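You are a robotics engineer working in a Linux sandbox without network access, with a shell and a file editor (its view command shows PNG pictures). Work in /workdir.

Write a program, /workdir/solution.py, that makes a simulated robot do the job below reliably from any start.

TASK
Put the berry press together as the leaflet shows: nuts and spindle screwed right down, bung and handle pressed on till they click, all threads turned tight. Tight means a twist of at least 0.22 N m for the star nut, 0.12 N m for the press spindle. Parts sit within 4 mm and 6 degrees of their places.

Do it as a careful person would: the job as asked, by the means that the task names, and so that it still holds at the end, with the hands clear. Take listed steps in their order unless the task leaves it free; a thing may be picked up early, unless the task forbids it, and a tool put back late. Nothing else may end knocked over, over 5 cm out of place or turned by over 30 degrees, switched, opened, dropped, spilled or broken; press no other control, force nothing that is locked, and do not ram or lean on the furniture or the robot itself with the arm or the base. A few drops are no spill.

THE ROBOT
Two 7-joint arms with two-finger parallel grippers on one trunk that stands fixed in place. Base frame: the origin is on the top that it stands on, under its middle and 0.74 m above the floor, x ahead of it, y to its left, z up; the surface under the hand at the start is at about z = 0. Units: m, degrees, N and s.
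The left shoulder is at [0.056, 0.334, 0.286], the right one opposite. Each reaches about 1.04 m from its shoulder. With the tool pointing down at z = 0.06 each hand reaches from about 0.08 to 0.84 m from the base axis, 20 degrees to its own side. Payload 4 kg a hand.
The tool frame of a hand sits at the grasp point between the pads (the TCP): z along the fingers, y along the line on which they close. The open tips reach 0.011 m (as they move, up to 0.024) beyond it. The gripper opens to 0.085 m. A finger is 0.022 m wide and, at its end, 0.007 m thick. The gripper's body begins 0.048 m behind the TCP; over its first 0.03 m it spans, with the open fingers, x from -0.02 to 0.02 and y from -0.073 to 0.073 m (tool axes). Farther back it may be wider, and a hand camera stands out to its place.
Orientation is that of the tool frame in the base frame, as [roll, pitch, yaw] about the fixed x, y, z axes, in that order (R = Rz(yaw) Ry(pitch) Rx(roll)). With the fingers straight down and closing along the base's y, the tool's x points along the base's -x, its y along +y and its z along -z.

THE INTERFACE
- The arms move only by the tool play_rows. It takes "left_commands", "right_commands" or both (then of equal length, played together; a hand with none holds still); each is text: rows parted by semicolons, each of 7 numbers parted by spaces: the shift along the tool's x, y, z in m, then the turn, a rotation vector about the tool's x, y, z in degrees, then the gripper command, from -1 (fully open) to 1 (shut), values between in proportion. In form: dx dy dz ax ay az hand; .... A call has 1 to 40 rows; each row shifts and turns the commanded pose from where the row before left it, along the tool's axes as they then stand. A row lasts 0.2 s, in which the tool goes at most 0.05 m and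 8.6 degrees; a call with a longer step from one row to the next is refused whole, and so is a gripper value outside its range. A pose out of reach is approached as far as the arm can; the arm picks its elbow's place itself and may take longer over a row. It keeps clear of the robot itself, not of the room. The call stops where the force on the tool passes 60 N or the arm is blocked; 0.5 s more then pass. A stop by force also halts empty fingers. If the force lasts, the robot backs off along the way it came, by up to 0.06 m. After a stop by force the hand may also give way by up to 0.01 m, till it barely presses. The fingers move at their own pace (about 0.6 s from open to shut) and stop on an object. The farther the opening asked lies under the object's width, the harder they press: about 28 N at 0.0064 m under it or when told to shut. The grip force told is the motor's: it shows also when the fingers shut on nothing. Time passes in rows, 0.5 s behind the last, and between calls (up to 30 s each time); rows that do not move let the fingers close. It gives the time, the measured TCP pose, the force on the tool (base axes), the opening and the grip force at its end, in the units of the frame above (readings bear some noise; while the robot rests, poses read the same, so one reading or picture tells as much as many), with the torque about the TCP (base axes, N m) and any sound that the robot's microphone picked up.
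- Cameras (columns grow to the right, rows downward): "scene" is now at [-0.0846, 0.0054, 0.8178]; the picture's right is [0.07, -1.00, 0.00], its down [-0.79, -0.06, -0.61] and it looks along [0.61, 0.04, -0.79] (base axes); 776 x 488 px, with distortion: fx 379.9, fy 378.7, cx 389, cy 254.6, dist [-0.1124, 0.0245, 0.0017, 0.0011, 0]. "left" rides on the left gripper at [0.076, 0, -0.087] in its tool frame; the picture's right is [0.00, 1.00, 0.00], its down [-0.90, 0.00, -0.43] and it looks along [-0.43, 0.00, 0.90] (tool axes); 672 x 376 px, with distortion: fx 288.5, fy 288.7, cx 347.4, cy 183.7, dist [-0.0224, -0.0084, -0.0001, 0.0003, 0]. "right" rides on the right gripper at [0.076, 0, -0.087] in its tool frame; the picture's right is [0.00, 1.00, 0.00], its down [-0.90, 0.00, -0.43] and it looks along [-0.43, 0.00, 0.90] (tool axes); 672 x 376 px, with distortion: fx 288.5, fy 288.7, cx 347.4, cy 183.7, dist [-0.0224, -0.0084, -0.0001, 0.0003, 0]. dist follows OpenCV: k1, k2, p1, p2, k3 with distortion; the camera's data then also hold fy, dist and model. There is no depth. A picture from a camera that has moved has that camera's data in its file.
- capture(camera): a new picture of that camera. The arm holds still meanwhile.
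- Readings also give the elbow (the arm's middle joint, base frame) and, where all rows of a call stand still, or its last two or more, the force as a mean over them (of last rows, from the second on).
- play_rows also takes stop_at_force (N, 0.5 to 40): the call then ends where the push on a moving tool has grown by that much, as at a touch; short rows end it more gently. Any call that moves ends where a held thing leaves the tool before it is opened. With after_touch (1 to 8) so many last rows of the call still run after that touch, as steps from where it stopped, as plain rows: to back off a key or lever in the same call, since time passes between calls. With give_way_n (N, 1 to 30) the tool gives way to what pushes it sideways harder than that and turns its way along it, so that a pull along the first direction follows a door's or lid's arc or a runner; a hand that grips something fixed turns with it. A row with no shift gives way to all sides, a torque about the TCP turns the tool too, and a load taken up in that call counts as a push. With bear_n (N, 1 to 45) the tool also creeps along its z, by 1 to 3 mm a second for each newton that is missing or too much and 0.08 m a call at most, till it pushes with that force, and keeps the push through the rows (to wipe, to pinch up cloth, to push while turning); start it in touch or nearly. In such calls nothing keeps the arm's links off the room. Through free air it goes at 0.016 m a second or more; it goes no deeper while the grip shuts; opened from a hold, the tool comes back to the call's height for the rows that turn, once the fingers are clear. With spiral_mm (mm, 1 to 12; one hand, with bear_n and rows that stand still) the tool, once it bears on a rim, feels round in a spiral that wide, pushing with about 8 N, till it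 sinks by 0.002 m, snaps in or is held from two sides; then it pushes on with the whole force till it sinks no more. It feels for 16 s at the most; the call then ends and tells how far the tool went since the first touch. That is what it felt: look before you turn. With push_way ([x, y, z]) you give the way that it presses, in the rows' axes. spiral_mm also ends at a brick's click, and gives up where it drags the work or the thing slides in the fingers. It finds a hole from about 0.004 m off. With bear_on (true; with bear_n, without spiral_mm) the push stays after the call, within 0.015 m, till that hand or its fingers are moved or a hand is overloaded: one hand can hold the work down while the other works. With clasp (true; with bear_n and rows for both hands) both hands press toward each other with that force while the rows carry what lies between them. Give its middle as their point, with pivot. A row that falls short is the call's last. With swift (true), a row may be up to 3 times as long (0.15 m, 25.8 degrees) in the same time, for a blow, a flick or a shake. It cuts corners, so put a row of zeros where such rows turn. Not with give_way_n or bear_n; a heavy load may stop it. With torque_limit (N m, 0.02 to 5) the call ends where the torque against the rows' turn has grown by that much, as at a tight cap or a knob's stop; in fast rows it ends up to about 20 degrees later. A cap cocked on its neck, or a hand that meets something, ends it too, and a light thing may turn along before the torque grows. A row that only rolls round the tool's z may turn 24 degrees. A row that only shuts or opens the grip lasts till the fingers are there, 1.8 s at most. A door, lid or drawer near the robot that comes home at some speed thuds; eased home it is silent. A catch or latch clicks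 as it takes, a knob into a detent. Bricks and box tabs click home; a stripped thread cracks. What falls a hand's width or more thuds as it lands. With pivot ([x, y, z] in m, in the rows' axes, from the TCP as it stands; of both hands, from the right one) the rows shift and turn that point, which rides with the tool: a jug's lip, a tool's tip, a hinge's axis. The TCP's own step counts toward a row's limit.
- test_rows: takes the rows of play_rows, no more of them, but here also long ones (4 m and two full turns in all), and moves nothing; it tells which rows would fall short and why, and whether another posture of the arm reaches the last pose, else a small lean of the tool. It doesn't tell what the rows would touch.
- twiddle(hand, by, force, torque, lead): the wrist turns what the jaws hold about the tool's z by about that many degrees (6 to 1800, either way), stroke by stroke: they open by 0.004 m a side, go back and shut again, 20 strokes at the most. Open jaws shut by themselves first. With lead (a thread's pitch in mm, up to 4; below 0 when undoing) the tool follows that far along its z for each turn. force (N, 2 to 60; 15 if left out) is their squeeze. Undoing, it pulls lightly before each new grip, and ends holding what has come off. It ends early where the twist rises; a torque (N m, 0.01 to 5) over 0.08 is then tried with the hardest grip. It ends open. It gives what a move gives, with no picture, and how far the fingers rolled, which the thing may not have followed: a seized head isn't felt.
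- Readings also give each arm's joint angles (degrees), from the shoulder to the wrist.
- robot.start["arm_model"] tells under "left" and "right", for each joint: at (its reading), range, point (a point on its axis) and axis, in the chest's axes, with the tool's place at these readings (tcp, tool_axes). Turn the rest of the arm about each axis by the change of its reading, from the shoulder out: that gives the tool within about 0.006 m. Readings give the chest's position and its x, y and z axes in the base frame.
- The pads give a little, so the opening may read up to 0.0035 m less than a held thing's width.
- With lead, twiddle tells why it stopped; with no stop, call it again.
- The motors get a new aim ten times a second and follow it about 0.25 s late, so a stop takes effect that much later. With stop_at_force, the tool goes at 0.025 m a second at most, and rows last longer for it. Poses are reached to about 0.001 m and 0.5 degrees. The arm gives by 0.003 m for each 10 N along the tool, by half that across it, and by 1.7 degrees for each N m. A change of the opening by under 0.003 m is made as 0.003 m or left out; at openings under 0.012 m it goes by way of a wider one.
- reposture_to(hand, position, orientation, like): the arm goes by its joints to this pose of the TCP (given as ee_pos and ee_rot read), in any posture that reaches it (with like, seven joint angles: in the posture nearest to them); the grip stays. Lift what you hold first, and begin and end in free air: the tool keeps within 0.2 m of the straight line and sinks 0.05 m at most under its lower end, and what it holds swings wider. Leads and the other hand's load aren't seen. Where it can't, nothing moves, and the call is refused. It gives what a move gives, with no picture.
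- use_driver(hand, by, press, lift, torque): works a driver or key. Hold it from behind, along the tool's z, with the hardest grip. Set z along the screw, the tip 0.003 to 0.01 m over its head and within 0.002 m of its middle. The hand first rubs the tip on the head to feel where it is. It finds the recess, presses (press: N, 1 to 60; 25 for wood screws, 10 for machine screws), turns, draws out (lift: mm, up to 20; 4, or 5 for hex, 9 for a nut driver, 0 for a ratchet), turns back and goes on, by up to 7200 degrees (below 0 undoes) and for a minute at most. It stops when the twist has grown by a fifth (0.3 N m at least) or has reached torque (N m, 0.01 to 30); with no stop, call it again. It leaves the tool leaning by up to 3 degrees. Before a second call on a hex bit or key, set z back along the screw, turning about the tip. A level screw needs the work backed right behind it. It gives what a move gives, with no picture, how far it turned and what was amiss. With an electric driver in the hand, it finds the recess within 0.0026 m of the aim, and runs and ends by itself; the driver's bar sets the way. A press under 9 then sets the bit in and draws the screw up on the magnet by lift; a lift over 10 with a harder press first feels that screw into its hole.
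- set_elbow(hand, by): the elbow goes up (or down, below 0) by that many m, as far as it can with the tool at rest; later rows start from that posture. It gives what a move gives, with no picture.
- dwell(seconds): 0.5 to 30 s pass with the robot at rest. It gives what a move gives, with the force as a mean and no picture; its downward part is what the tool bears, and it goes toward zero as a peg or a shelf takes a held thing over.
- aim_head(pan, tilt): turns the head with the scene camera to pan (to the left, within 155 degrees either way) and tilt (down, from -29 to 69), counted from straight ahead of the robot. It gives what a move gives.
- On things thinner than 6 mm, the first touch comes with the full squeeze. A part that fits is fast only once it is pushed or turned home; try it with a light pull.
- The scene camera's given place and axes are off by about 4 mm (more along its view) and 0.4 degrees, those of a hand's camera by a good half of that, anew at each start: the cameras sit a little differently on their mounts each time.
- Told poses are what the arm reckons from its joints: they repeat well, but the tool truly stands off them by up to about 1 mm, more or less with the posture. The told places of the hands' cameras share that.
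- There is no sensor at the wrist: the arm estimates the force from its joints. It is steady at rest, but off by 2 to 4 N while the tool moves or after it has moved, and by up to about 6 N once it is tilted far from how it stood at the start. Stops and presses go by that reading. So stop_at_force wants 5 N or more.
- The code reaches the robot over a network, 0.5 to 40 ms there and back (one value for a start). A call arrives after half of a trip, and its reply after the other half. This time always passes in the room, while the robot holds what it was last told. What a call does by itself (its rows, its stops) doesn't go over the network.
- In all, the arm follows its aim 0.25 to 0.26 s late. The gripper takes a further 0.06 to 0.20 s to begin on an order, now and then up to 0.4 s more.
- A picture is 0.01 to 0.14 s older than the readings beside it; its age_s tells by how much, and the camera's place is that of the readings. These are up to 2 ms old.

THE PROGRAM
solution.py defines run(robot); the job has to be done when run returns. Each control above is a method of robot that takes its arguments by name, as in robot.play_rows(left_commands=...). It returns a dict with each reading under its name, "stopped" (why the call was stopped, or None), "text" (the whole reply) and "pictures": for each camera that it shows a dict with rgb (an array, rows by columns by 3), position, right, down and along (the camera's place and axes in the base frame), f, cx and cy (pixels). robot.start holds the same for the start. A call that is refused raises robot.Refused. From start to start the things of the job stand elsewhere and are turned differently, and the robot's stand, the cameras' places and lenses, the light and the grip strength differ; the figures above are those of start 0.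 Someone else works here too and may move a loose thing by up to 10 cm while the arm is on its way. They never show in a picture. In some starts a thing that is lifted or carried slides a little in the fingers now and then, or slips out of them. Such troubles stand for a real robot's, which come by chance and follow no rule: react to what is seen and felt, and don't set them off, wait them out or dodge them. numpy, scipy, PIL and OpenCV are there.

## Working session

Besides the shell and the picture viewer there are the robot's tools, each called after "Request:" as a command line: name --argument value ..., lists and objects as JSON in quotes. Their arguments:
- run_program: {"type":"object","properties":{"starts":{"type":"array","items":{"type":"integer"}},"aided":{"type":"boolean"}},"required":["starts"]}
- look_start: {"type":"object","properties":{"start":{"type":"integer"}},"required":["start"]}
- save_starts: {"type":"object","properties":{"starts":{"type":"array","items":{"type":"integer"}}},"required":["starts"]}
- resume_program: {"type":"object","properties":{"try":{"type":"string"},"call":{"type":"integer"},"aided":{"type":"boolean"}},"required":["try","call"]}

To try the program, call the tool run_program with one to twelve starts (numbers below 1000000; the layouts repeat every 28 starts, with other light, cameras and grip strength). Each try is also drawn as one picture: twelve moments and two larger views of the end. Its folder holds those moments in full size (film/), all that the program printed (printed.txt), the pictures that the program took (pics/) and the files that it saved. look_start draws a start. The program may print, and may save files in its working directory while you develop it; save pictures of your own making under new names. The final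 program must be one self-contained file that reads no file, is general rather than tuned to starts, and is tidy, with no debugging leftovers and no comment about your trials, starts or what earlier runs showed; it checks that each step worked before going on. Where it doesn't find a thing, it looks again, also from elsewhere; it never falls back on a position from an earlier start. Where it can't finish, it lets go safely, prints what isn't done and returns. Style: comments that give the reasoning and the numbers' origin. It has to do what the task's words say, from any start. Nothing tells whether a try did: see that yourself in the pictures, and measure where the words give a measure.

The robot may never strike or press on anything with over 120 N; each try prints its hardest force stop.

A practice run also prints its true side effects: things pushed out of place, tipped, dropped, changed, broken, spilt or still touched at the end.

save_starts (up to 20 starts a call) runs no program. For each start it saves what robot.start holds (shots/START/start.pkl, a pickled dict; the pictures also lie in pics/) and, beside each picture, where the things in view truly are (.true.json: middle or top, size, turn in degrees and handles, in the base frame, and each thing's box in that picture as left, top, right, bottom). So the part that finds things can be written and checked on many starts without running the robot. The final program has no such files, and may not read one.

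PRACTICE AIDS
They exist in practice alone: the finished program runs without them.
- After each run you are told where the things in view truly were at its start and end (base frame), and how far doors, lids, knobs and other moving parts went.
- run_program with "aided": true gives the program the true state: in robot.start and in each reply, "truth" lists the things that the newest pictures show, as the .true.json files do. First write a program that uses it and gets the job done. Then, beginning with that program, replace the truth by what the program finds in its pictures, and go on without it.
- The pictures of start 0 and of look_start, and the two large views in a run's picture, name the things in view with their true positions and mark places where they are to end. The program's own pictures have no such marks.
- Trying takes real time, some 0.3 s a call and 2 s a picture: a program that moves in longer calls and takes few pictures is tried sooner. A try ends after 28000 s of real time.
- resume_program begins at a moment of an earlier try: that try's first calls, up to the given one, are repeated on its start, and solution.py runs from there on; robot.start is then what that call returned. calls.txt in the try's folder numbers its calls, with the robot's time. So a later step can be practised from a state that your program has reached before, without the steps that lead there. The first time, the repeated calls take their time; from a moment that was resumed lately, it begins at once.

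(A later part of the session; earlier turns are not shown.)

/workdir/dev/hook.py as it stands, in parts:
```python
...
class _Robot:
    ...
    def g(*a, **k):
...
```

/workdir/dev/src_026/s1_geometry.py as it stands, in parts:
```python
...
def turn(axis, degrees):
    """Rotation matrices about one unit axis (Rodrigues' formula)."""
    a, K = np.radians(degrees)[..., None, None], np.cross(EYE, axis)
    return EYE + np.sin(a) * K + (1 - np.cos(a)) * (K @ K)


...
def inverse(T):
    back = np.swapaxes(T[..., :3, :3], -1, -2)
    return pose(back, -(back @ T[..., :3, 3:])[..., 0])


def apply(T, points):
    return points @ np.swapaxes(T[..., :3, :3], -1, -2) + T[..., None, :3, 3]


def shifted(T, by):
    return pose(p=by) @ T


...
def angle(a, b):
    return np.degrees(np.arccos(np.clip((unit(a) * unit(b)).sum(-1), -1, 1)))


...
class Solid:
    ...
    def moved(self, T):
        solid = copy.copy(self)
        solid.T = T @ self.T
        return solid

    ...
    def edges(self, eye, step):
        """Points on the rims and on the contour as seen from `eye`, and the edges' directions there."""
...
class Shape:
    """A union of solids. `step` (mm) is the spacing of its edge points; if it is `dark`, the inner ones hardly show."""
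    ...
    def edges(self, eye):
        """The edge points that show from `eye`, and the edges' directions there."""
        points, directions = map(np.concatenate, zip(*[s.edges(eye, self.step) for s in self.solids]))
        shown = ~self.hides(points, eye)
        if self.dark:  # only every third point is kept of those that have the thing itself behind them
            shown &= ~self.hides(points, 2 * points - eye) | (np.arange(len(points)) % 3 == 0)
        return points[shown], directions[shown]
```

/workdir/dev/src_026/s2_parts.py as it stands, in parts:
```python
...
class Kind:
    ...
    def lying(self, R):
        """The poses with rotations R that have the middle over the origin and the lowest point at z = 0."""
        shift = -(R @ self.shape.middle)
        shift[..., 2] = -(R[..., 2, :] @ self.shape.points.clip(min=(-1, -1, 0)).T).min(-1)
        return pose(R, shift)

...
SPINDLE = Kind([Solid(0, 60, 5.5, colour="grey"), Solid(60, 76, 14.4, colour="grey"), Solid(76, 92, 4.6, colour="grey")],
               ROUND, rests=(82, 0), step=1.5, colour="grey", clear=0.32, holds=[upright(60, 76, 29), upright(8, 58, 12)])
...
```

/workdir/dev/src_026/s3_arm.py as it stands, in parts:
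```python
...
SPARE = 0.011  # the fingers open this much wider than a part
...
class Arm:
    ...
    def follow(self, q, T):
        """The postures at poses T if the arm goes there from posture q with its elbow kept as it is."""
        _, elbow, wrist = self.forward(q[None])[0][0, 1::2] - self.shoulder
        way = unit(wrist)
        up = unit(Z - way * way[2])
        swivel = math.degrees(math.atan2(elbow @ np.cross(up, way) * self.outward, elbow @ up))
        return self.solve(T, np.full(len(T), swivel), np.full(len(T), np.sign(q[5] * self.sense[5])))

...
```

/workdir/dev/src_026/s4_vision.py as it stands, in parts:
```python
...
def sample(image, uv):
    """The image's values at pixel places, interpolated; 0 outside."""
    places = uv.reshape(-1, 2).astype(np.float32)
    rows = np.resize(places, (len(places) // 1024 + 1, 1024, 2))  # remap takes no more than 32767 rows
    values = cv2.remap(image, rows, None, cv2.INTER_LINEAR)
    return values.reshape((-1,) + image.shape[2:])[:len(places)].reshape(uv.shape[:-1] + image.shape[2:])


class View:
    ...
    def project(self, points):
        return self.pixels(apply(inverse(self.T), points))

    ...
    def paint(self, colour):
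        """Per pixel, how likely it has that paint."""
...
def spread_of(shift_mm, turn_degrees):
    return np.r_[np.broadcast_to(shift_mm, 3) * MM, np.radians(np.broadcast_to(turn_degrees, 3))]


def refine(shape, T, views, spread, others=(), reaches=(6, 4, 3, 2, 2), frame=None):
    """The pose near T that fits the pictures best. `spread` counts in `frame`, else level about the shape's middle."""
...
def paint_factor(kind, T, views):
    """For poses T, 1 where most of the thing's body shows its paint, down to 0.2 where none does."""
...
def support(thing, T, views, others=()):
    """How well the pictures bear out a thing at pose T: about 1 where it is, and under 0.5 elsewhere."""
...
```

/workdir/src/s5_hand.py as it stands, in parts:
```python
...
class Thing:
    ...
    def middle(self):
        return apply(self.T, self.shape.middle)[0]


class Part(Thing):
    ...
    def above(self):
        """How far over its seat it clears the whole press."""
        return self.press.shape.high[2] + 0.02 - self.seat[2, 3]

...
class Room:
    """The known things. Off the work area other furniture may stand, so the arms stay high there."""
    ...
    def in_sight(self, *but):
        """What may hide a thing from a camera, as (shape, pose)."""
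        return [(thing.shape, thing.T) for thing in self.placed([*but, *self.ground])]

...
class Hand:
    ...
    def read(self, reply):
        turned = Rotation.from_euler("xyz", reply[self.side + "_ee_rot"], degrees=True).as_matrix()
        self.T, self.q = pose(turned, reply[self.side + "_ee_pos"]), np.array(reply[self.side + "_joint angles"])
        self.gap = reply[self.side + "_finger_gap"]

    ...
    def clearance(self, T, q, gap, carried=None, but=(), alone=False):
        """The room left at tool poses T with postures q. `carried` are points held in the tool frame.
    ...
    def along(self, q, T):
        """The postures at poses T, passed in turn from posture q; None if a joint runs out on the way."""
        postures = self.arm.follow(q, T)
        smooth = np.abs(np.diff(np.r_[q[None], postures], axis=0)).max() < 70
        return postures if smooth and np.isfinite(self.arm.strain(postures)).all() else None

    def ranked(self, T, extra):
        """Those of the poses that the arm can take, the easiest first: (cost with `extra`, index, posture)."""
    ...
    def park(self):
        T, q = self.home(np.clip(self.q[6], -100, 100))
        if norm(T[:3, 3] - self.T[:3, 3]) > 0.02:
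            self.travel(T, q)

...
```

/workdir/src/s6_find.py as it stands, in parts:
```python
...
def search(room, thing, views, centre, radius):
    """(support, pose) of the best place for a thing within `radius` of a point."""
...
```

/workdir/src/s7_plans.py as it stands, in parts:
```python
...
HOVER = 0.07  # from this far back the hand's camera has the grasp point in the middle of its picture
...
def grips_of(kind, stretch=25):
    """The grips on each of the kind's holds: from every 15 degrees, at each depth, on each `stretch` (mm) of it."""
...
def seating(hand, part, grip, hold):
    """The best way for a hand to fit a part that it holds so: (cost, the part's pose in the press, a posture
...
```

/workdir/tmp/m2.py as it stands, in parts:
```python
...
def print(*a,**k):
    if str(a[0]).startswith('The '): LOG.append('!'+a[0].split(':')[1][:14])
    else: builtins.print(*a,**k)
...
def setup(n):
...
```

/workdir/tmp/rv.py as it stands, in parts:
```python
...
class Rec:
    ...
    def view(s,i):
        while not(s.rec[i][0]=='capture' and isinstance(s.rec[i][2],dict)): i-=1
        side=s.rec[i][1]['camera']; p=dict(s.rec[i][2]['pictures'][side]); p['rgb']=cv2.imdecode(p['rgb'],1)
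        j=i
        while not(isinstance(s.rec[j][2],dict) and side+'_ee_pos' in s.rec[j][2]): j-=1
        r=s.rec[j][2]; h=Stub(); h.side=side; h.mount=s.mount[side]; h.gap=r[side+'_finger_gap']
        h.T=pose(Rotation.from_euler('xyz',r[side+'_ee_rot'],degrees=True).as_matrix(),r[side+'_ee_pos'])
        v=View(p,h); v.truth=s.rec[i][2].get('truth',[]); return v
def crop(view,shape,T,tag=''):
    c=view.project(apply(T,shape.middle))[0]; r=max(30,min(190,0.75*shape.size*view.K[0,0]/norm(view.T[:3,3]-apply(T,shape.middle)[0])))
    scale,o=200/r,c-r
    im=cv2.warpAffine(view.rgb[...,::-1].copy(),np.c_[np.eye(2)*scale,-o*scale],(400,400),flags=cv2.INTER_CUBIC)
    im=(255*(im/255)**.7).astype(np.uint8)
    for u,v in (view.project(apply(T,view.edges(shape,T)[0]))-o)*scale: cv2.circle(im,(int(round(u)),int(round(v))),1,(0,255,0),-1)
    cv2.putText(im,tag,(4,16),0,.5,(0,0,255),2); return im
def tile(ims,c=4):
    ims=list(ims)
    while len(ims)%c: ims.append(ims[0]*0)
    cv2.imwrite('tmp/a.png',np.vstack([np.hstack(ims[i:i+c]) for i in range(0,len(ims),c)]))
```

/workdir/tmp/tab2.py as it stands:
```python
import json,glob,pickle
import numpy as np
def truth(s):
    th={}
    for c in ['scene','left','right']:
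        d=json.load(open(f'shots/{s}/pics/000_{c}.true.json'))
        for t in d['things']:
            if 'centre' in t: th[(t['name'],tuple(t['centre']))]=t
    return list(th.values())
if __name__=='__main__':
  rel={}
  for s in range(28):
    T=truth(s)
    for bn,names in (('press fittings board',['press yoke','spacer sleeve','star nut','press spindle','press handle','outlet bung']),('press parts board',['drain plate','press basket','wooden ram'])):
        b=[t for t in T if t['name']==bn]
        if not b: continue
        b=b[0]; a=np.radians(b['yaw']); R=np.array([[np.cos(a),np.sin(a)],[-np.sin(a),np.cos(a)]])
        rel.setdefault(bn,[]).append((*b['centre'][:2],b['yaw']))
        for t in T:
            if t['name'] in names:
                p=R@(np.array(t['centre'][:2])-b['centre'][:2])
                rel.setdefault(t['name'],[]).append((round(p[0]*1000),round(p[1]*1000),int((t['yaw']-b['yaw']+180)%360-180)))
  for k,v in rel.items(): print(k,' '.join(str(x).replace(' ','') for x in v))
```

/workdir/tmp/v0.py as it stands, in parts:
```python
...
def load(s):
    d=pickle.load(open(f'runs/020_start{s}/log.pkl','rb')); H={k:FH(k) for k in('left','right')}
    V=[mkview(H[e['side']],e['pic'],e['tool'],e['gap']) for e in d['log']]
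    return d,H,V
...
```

View /workdir/tmp/a.png

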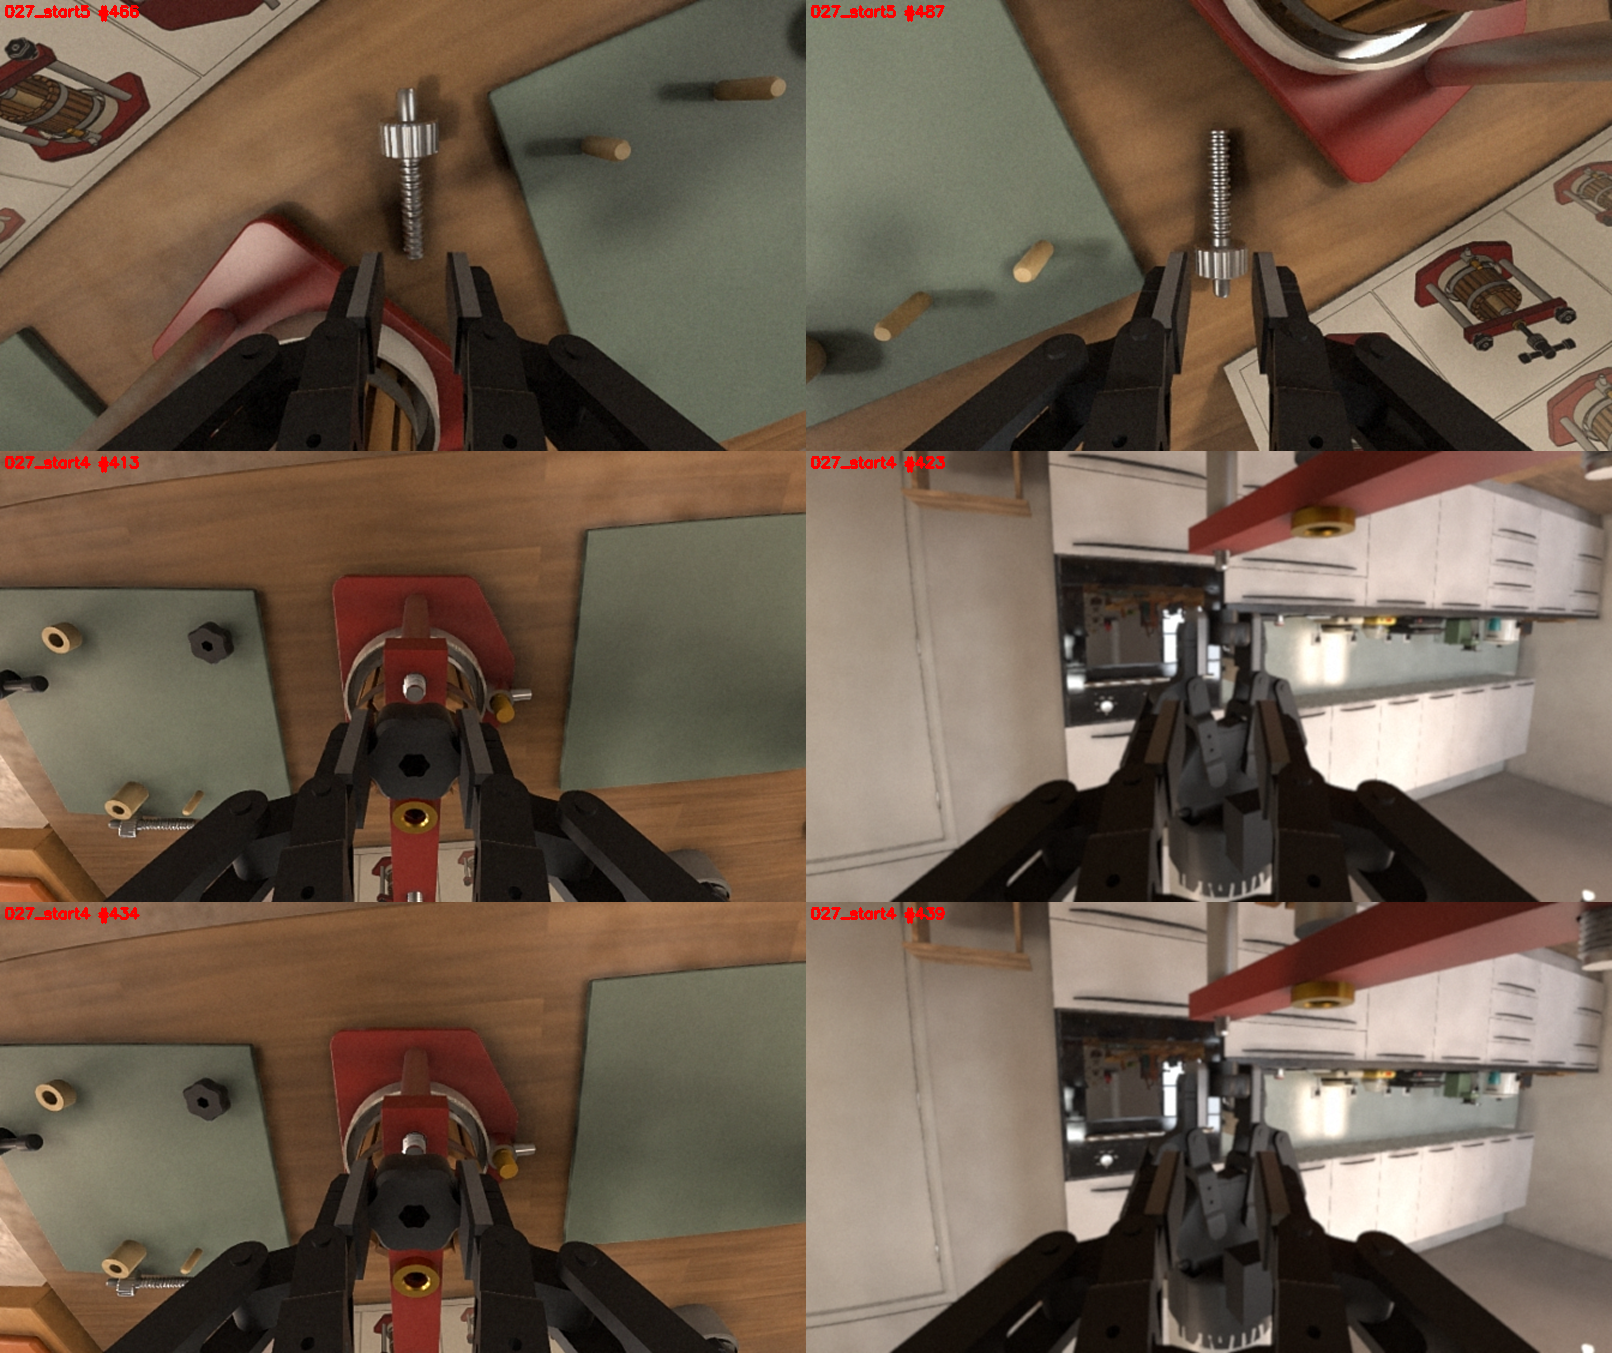

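```bash
cd /workdir && cat tmp/rv.py; cat tmp/v0.py; cat tmp/h0.py | head -50
```

```text
exec(open('tmp/v0.py').read())
import re,glob
class Stub:
    def shapes(s): return [(shape,s.T) for shape in hand_at(s.gap)]
class Rec:
    def __init__(s,run):
        s.d=glob.glob(f'runs/{run}*')[0]; s.rec=pickle.load(open(s.d+'/rec.pkl','rb')); s.mount={}
        for l in open(s.d+'/log.txt'):
            m=re.search(r'mount (\w+) d \[(.*?)\] r \[(.*?)\]',l)
            if m: s.mount[m[1]]=pose(Rotation.from_rotvec(np.array(m[3].split(),float),degrees=True).as_matrix()@MOUNT[:3,:3],MOUNT[:3,3]+np.array(m[2].split(),float)*MM)
    def view(s,i):
        while not(s.rec[i][0]=='capture' and isinstance(s.rec[i][2],dict)): i-=1
        side=s.rec[i][1]['camera']; p=dict(s.rec[i][2]['pictures'][side]); p['rgb']=cv2.imdecode(p['rgb'],1)
        j=i
        while not(isinstance(s.rec[j][2],dict) and side+'_ee_pos' in s.rec[j][2]): j-=1
        r=s.rec[j][2]; h=Stub(); h.side=side; h.mount=s.mount[side]; h.gap=r[side+'_finger_gap']
        h.T=pose(Rotation.from_euler('xyz',r[side+'_ee_rot'],degrees=True).as_matrix(),r[side+'_ee_pos'])
        v=View(p,h); v.truth=s.rec[i][2].get('truth',[]); return v
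def crop(view,shape,T,tag=''):
    c=view.project(apply(T,shape.middle))[0]; r=max(30,min(190,0.75*shape.size*view.K[0,0]/norm(view.T[:3,3]-apply(T,shape.middle)[0])))
    scale,o=200/r,c-r
    im=cv2.warpAffine(view.rgb[...,::-1].copy(),np.c_[np.eye(2)*scale,-o*scale],(400,400),flags=cv2.INTER_CUBIC)
    im=(255*(im/255)**.7).astype(np.uint8)
    for u,v in (view.project(apply(T,view.edges(shape,T)[0]))-o)*scale: cv2.circle(im,(int(round(u)),int(round(v))),1,(0,255,0),-1)
    cv2.putText(im,tag,(4,16),0,.5,(0,0,255),2); return im
def tile(ims,c=4):
    ims=list(ims)
    while len(ims)%c: ims.append(ims[0]*0)
    cv2.imwrite('tmp/a.png',np.vstack([np.hstack(ims[i:i+c]) for i in range(0,len(ims),c)]))
import sys,pickle,time,glob; sys.path.insert(0,'tmp')
exec(''.join(open(f).read() for f in sorted(glob.glob('src/s[1-9]*.py'))))
from tab2 import truth
np.set_printoptions(linewidth=200,suppress=True,precision=2)
class FH:
    def __init__(s,side): s.side=side; s.mount=MOUNT
    def shapes(s): return [(x,s.T) for x in hand_at(s.gap)]
def mkview(h,pic,T,gap):
    h.T=T; h.gap=gap; return View(pic,h)
def load(s):
    d=pickle.load(open(f'runs/020_start{s}/log.pkl','rb')); H={k:FH(k) for k in('left','right')}
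    V=[mkview(H[e['side']],e['pic'],e['tool'],e['gap']) for e in d['log']]
    return d,H,V
def startviews(s):
    st=pickle.load(open(f'shots/{s}/start.pkl','rb')); V=[View(st['pictures']['scene'])]
    for k in('left','right'):
        T=pose(Rotation.from_euler('xyz',st[k+'_ee_rot'],degrees=True).as_matrix(),st[k+'_ee_pos'])
        V.append(mkview(FH(k),st['pictures'][k],T,st[k+'_finger_gap']))
    return V
def draw(view,items,scale=2,crop=None,others=()):
    size=np.array(view.rgb.shape[1::-1])*scale; o=np.zeros(2)
    if crop is not None:
        c,r=crop; o=view.project(c[None])[0]-r; size=np.array([2*r,2*r])*scale
    im=cv2.warpAffine(view.rgb[...,::-1].copy(),np.c_[np.eye(2)*scale,-o*scale],tuple(int(round(x)) for x in size),flags=cv2.INTER_CUBIC)
    for k,(shape,T) in enumerate(items):
        P,D=view.edges(shape,T,others)
        for u,v in (view.project(apply(T,P))-o)*scale: cv2.circle(im,(int(round(u)),int(round(v))),1,[(0,255,0),(255,255,0),(255,0,255),(0,255,255)][k%4],-1)
    return im
def sheet(ims,cols,out='tmp/a.png'):
    H=max(i.shape[0] for i in ims); W=max(i.shape[1] for i in ims)
    ims=[cv2.copyMakeBorder(i,0,H-i.shape[0],0,W-i.shape[1],0) for i in ims]
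    while len(ims)%cols: ims.append(np.zeros_like(ims[0]))
    cv2.imwrite(out,np.vstack([np.hstack(ims[i:i+cols]) for i in range(0,len(ims),cols)]))
def yaw(T): return math.degrees(math.atan2(T[1,0],T[0,0]))
exec(open('tmp/rv.py').read())
class G: pass
def cases(run):
    R=Rec(run)
    for c in pickle.load(open(f'tmp/held_{run}.pkl','rb')):
        R.mount=dict(zip(('left','right'),c['mounts'])); h=Stub(); h.T,h.gap,h.hold=c['T'],c['gap'],c['hold']; h.other=Stub(); h.other.T,h.other.gap=c['oT'],c['ogap']
        h.load=Thing(c['name'],globals()[c['kind']]); h.grip=G(); h.grip.T,h.grip.contact,h.grip.width=c['grip']; h.n=c['views']; h.views=lambda h=h:[R.view(i) for i in h.n]; h.c=c
        yield h
def terr(h,view,hold):
    T=h.T@hold; m=apply(T,h.load.shape.middle)[0]; key={'bung':'outlet bung'}.get(h.load.name,h.load.name)
    c=[t for t in view.truth if key in t['name'] and 'centre' in t]
    if not c: return np.full(4,np.nan)
    t=min(c,key=lambda t:norm(t['centre']-m)); a=angle(T[:3,2],Z)
    return np.r_[h.T[:3,:3].T@(m-t['centre'])*1e3,min(abs(a-t['tilt']),abs(180-a-t['tilt']))]
```

```bash
cd /workdir && cat > tmp/st.py <<'E'
exec(open('tmp/rv.py').read())
def room_at(R,n):
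    S=pickle.load(open(R.d+'/states.pkl','rb')); s=S[max(k for k in S if k<=n)]
    room=Room(); R.mount=dict(zip(('left','right'),s['mounts']))
    for name,k,T,last in s['things']:
        t=room.press if name=='base' else Thing(name,globals()[k]); t.T=T; t.last=last
        (room.ground if name=='board' else room.things).append(t)
    room.unknown=-1; return room
def get(room,name): return [t for t in room.things if t.name==name][0]
E
cat > tmp/t1.py <<'E'
exec(open('tmp/st.py').read())
R=Rec('027_start5'); room=room_at(R,486); p=get(room,'spindle'); p.T=None
Tt=shifted(SPINDLE.lying(turn(Z,110)@turn(X,82)),(.5375,.2425,-.001)); ims=[]
for n in (466,487):
    v=R.view(n); o=room.in_sight(p)
    T=refine(p.shape,Tt,[v],spread_of((2,2,.7),(1.5,1.5,6)),o,(9,6,4,2,2))
    print(support(p,T,[v],o),paint_factor(SPINDLE,T,[v]),apply(T,p.shape.middle)*1e3)
    s,F=search(room,p,[v],Tt[:3,3]*0+(.538,.241,0),.12); print(s,apply(F,p.shape.middle)*1e3,paint_factor(SPINDLE,F,[v]),len(v.edges(p.shape,F,o)[0]),len(v.edges(p.shape,T,o)[0]))
    ims+=[crop(v,p.shape,T),crop(v,p.shape,F)]
tile(ims)
E
python tmp/t1.py
```

```text
0.019538314913954163 0.3070983132650686 [[537.66 243.24  11.22]]
0.5633638426893721 [[456.06 293.01  20.23]] 1.0 81 257
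-0.008174956869375869 0.29414714574813844 [[536.21 242.94  11.28]]
1.0796005502413968 [[488.29 336.03  53.99]] 1.0 62 227
```

View /workdir/tmp/a.png

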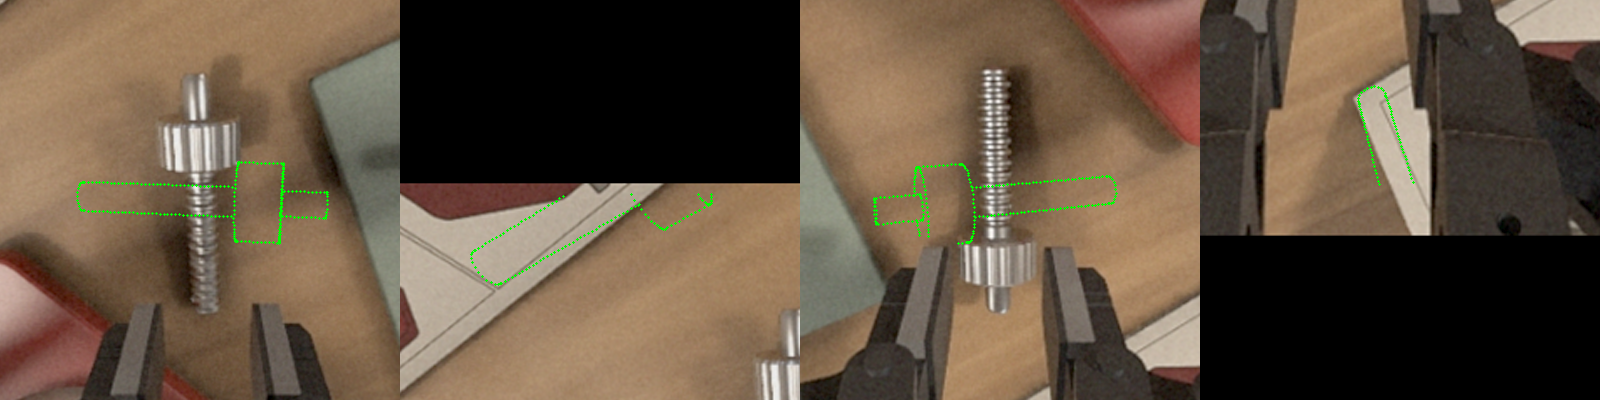

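```bash
cd /workdir && cat > tmp/t1.py <<'E'
exec(open('tmp/st.py').read())
R=Rec('027_start5'); room=room_at(R,486); p=get(room,'spindle'); p.T=None
Tt=shifted(SPINDLE.lying(turn(Z,20)@turn(X,82)),(.5375,.2425,-.001)); ims=[]
for n in (466,487,491,499):
    v=R.view(n); o=room.in_sight(p)
    T=refine(p.shape,Tt,[v],spread_of((2,2,.7),(1.5,1.5,6)),o,(9,6,4,2,2))
    uv=v.project(apply(T,SPINDLE.painted)); L=np.log(sample(cv2.GaussianBlur(v.rgb.astype(np.float32),(0,0),.8),uv)+2); u,w=L[:,0]-L[:,1],L[:,2]-L[:,1]
    print(support(p,T,[v],o),paint_factor(SPINDLE,T,[v]),apply(T,p.shape.middle)*1e3,np.percentile(u,(10,50,90)),np.percentile(w,(10,50,90)))
    uv=v.project(apply(T,SPINDLE.painted)+(0.03,0,0)); L=np.log(sample(cv2.GaussianBlur(v.rgb.astype(np.float32),(0,0),.8),uv)+2); u,w=L[:,0]-L[:,1],L[:,2]-L[:,1]; print('   wood',np.median(u),np.median(w))
    ims+=[crop(v,p.shape,T)]
    rgb=v.rgb; v.paint('grey'); v.rgb=(np.dstack([v.paint('grey')]*3)*255).astype(np.uint8); ims+=[crop(v,p.shape,T)]
tile(ims)
E
python tmp/t1.py
```

```text
0.25517254224165536 0.8015583748041197 [[537.56 241.38  11.21]] [0.04 0.27 0.44] [-0.52 -0.17 -0.05]
   wood 0.32315588 -0.3989148
0.03262102634399177 0.7325467309286429 [[537.55 242.66  11.19]] [0.05 0.28 0.47] [-0.61 -0.34 -0.07]
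   wood 0.32313633 -0.39941883
0.14109515315359847 0.6480149912279706 [[538.38 242.1   11.21]] [0.07 0.31 0.43] [-0.63 -0.37 -0.09]
   wood 0.31721497 -0.37924194
0.2098289843981318 0.6692318938499273 [[538.44 240.97  11.37]] [0.14 0.34 0.49] [-0.63 -0.32 -0.11]
   wood 0.36073065 -0.43609667
```

View /workdir/tmp/a.png

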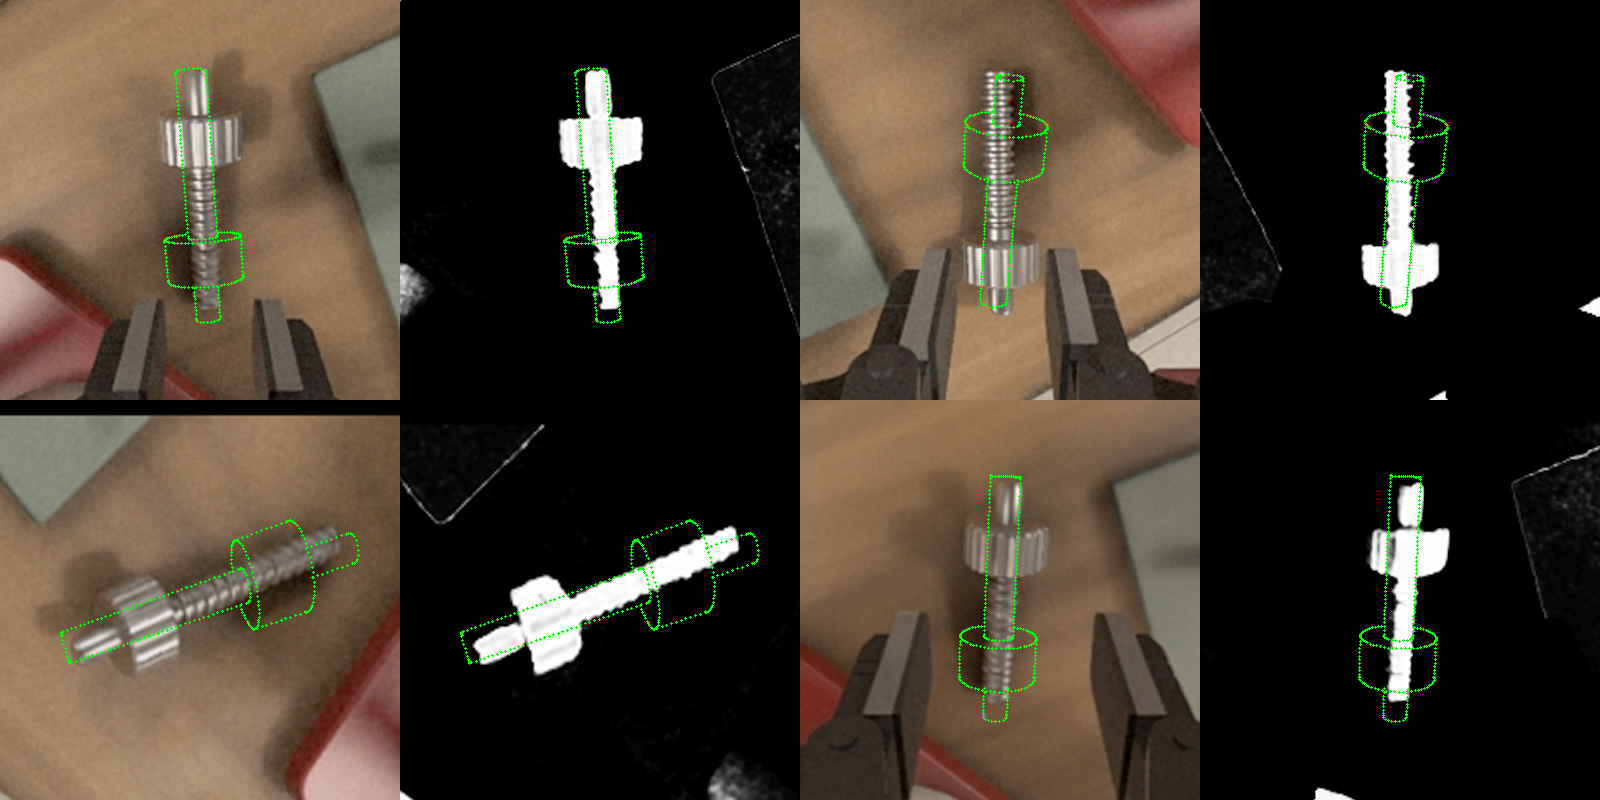

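```bash
cd /workdir && sed -i 's/turn(Z,20)@/turn(Z,200)@/' tmp/t1.py && python tmp/t1.py | grep -v wood
```

```text
0.7008238701168081 0.9422584267549736 [[537.69 243.4   11.17]] [0.07 0.16 0.39] [-0.43 -0.18 -0.08]
0.499645557187197 0.8820531572614398 [[535.83 242.43  11.12]] [0.07 0.18 0.42] [-0.54 -0.17 -0.07]
0.9377176513343265 0.9673989229424056 [[538.5  243.09  11.11]] [0.06 0.18 0.32] [-0.4  -0.15 -0.08]
0.8616593559335122 0.7968712651452352 [[537.66 243.44  11.13]] [0.12 0.24 0.41] [-0.48 -0.21 -0.11]
```

View /workdir/tmp/a.png

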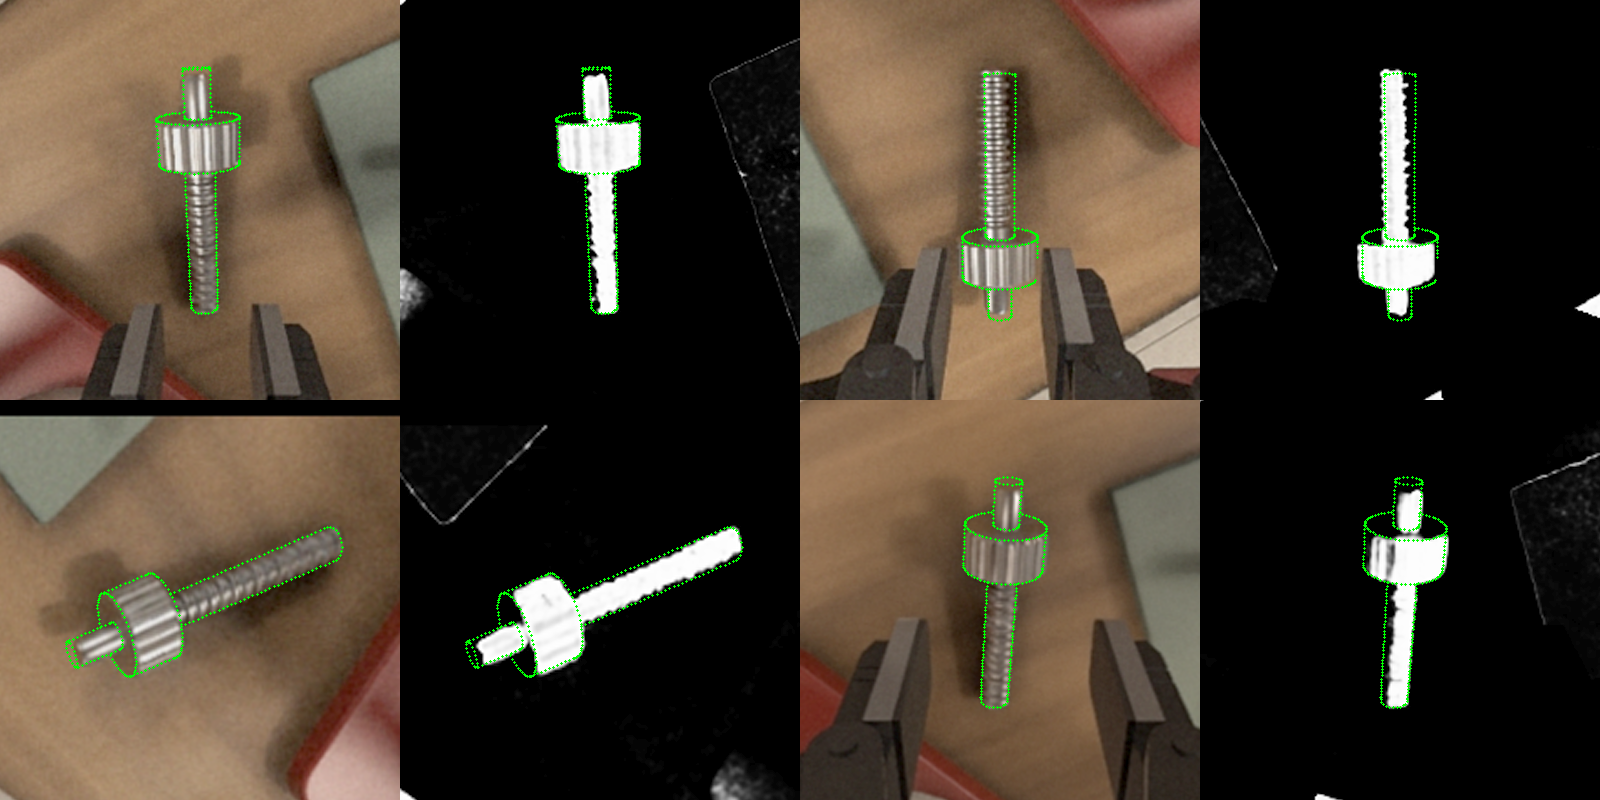

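```bash
cd /workdir && cat > tmp/m6.py <<'E'
__name__='x'; exec(open('tmp/m2.py').read())
n,k=map(int,sys.argv[1:3]); rb,job=setup(n)
for h in job.hands: h.park()
part=job.todo[k]; room=job.room; press=job.press
for p in job.todo[:k]:
    p.T=None; press.shape=Shape(press.shape.solids+[s.moved(p.seat) for s in p.shape.solids],4)
print((press.T@part.seat)[:3,3],part.middle())
for hand in job.hands:
  for grip in grips_of(part.kind):
    lean=angle(grip.T[:3,2],-Z)
    if lean>20: continue
    plan=seating(hand,part,grip,inverse(grip.T))
    print(hand.side,round(lean),grip.T[:3,3]*1e3,round(grip.cost),plan and (round(plan[0]),plan[2].round(0)))
hand=job.hands[0]; grip=[g for g in grips_of(part.kind) if angle(g.T[:3,2],-Z)<1][0]; hold=inverse(grip.T)
seats=part.seat@part.kind.symmetries; leans=angle((seats@inverse(hold))[:,:3,2],-Z); seats=seats[leans<37]
rises = np.outer(np.r_[np.linspace(max(part.above(), HOVER), 0.012, 4), 0], Z)
for cost,i,q in hand.ranked(shifted(press.T@seats@inverse(hold),rises[0]),0)[:12]:
    path=shifted(press.T@seats[i],rises)@inverse(hold); P=hand.arm.follow(q,path)
    print(round(cost),q.round(0),P[-1].round(0),hand.along(q,path) is not None,hand.clearance(path,P,grip.width+SPARE,alone=True)*1e3)
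E
export OMP_NUM_THREADS=1 OPENBLAS_NUM_THREADS=1; python tmp/m6.py 5 4 | cut -c1-170 | awk 'NR==1 || /left/ && NR<22 || !/left|right/'
```

```text
[0.62 0.06 0.02] [0.62 0.29 0.07]
left 0 [  0.     0.   114.36] 35 None
left 0 [  0.     0.   115.86] 35 None
left 0 [  0.     0.   119.86] 36 None
left 0 [  0.     0.   122.36] 37 None
left 0 [  0.     0.   124.86] 37 None
left 0 [  0.     0.   128.86] 39 None
left 0 [  0.     0.   136.86] 43 None
left 0 [  0.     0.   140.86] 48 (134, array([  24.,   49.,   -6.,   26.,    4.,  105., -105.]))
left 0 [ -7.     0.   114.36] 49 None
left 0 [  7.     0.   114.36] 49 None
left 0 [  7.     0.   122.36] 51 None
left 0 [ -7.     0.   122.36] 51 None
left 0 [  0.     0.   143.86] 54 (141, array([  24.,   49.,   -6.,   25.,    4.,  106., -105.]))
left 0 [  0.     0.   146.36] 61 (146, array([  24.,   49.,   -6.,   24.,    4.,  107., -105.]))
left 0 [  7.     0.   146.36] 75 (134, array([ 25.,  48.,  -6.,  27.,   4., 105., -45.]))
left 0 [ -7.     0.   146.36] 75 (132, array([  24.,   48.,   -6.,   27.,    4.,  105., -134.]))
left 15 [  2.81   0.   112.49] 37 None
left 15 [  3.85   0.   124.35] 40 None
left 15 [ -1.49   0.   115.48] 41 None
left 15 [  4.62   0.   115.25] 42 None
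52 [ 24.  47.  -6.  34.   4.  99. -95.] [ 21.  51. -10.  60.   9.  70. -98.] True [30.   30.   10.2   5.61 -0.64]
52 [  24.   47.   -6.   34.    4.   99. -105.] [  21.   51.  -10.   60.    9.   70. -108.] True [30.   30.   10.2   5.61 -0.64]
53 [ 24.  47.  -6.  34.   4.  99. -85.] [ 21.  51. -10.  60.   9.  70. -88.] True [30.   30.   10.2   5.61 -0.64]
53 [  24.   47.   -6.   34.    4.   99. -115.] [  21.   51.  -10.   60.    9.   70. -118.] True [30.   30.   10.2   5.61 -0.64]
53 [ 24.  47.  -6.  34.   4.  99. -75.] [ 21.  51. -10.  60.   9.  70. -78.] True [30.   30.   10.2   5.61 -0.64]
53 [  24.   47.   -6.   34.    4.   99. -125.] [  21.   51.  -10.   60.    9.   70. -128.] True [30.   30.   10.2   5.61 -0.64]
54 [ 24.  47.  -6.  34.   4.  99. -65.] [ 21.  51. -10.  60.   9.  70. -68.] True [30.   30.   10.2   5.61 -0.64]
54 [  24.   48.   -6.   34.    4.   99. -135.] [  21.   51.  -10.   60.    9.   70. -138.] True [30.   30.   10.2   5.61 -0.64]
54 [ 24.  47.  -6.  34.   4.  99. -55.] [ 21.  51. -10.  60.   9.  70. -58.] True [30.   30.   10.2   5.61 -0.64]
57 [ 24.  48.  -6.  34.   4.  99. -45.] [ 21.  51. -10.  60.   9.  70. -48.] True [30.   30.   10.2   5.61 -0.64]
57 [  24.   48.   -6.   34.    4.   99. -145.] [  21.   51.  -10.   60.    9.   70. -148.] True [30.   30.   10.2   5.61 -0.64]
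59 [ 24.  48.  -6.  34.   4.  99. -35.] [ 21.  51. -10.  60.   9.  70. -38.] True [30.   30.   10.2   5.61 -0.64]
```

```bash
cd /workdir && sed -n '1,/ATTEMPT bung/p' runs/027_start4/log.txt | grep -E "search|locate" | cut -c1-130 | tail -42; grep -h -A12 "screw_home" runs/027_start{5,8}/log.txt | grep -oE "screw_home|fingers rolled: [0-9.]+" | tr '\n' ' ' | sed 's/fingers rolled: //g'
```

```text
[    23 # 18 c   2]   search leaflet r0.60 n6 -> 0.15 mid [510.1  53.  131.4] tilt 0
[    23 # 18 c   2]   locate
[    47 # 28 c   4]   search leaflet r0.28 n3 -> 0.16 mid [322.6 -31.5 131.5] tilt 0 err [  79.6 -268.5   -1.5]
[    66 # 35 c   4]   search leaflet r0.28 n2 -> 0.20 mid [ 252.6 -119.9  131.5] tilt 0
[    84 # 43 c   5]   search leaflet r0.28 n2 -> 1.26 mid [246.  234.6 131.8] tilt 0 err [ 3.  -2.4 -1.2]
[    84 # 43 c  12]   search base r0.60 n6 -> 0.84 mid [472.8  -6.8  87.5] tilt 0 err [-0.2  0.2 -1.5]
[    84 # 43 c  13]   search board r0.60 n6 -> 0.57 mid [ 263.4 -204.6   -6.6] tilt 0
[   100 # 48 c  13]   search board r0.07 n3 -> 1.04 mid [ 263.1 -204.1   -6.7] tilt 0 err [ -0.9   0.9 -11.7]
[   100 # 48 c  13]   search board r0.60 n6 -> 0.22 mid [634.3 285.7  -6.5] tilt 0 err [370.3 490.7 -11.5]
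[   100 # 48 c  13]   locate
[   128 # 59 c  14]   search board r0.25 n3 -> 0.50 mid [627.9 190.9  -6.4] tilt 0
[   135 # 63 c  14]   search board r0.07 n3 -> 1.30 mid [682.5 234.4  -6.3] tilt 0 err [ -0.5   0.4 -26.3]
[   214 #107 c  19]   search base r0.12 n6 -> 0.97 mid [472.   -7.2  87.4] tilt 0 err [-1.  -0.2 -1.6]
[   214 #107 c  26]   search basket r0.30 n3 -> 0.40 mid [745.3 504.2  50.9] tilt 90 err [430.3 855.2  -1.1]
[   214 #107 c  31]   search basket r0.30 n3 -> 0.92 mid [ 315.6 -350.7   50.2] tilt 0 err [ 0.6  0.3 -1.8]
[   214 #107 c  33]   search drain plate r0.30 n3 -> 0.89 mid [ 293.6 -115.2   22.7] tilt 0 err [-0.4  0.8 -1.3]
[   214 #107 c  38]   search ram r0.30 n3 -> 0.96 mid [ 145.8 -177.6   54. ] tilt 0 err [-0.2 -0.6 -1. ]
[   214 #107 c  40]   search yoke r0.30 n3 -> 0.13 mid [509.6 -68.4  31. ] tilt 90 err [-149.4 -283.4   11. ]
[   214 #107 c  43]   search yoke r0.30 n3 -> 1.08 mid [659.5 214.6  19.1] tilt 0 err [ 0.5 -0.4 -0.9]
[   214 #107 c  49]   search sleeve r0.30 n3 -> 1.18 mid [534.1 241.6  73.8] tilt 0 err [ 0.1 -0.4 -1.2]
[   214 #107 c  56]   search sleeve r0.30 n3 -> 1.16 mid [588.6 286.   73.9] tilt 0 err [-0.4 -0.  -1.1]
[   214 #107 c  59]   search star nut r0.30 n3 -> 1.34 mid [715.9 169.   18.9] tilt 0 err [-0.1  0.  -1.1]
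[   214 #107 c  62]   search star nut r0.30 n3 -> 1.27 mid [660.8  86.4  18.9] tilt 0 err [ 0.8 -0.6 -1.1]
[   214 #107 c  66]   search handle r0.30 n3 -> 1.20 mid [813.  276.5  20.2] tilt 0 err [ 0.   0.5 -0.8]
[   214 #107 c  67]   search holder r0.30 n3 -> 1.28 mid [650.6 336.5  23. ] tilt 0
[   214 #107 c  67]   search holder r0.30 n3 -> 1.14 mid [777.5 181.4  14.9] tilt 0
[   214 #107 c  70]   search spindle r0.30 n3 -> 0.78 mid [427.6 353.2  12.6] tilt 74 err [-183.4   -9.8   -5.4]
[   214 #107 c  72]   search spindle r0.30 n3 -> 0.25 mid [443.6  22.2  33.2] tilt 82 err [-167.4 -340.8   15.2]
[   253 #112 c  73]   search spindle r0.02 n3 -> 0.30 mid [423.3 349.2  14.4] tilt 72 err [-187.7  -13.8   -3.6]
[   253 #112 c  73]   locate
[   276 #122 c  74]   search spindle r0.18 n3 -> 0.00 
[   296 #128 c  75]   search spindle r0.18 n2 -> 0.00 
[   306 #134 c  76]   search spindle r0.18 n2 -> 0.44 mid [551.8 346.9  44.4] tilt 15 err [-59.2 -16.1  26.4]
[   314 #137 c  76]   search spindle r0.02 n3 -> 0.00 
[   332 #144 c  77]   search spindle r0.18 n2 -> 0.94 mid [613.3 363.8  17.5] tilt 74 err [ 2.3  0.8 -0.5]
[   332 #144 c  78]   search bung r0.30 n3 -> 1.19 mid [818.9 203.4  17.2] tilt 94 err [ 0.9  0.4 -0.8]
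screw_home 720.0 720.0 611.0 1.0 screw_home 720.0 720.0 720.0 11.0 1.0 screw_home 720.0 720.0 231.0 2.0 screw_home 720.0 720.0 582.0 1.0 screw_home 720.0 720.0 611.0 1.0 screw_home 720.0 720.0 238.0 2.0 
```

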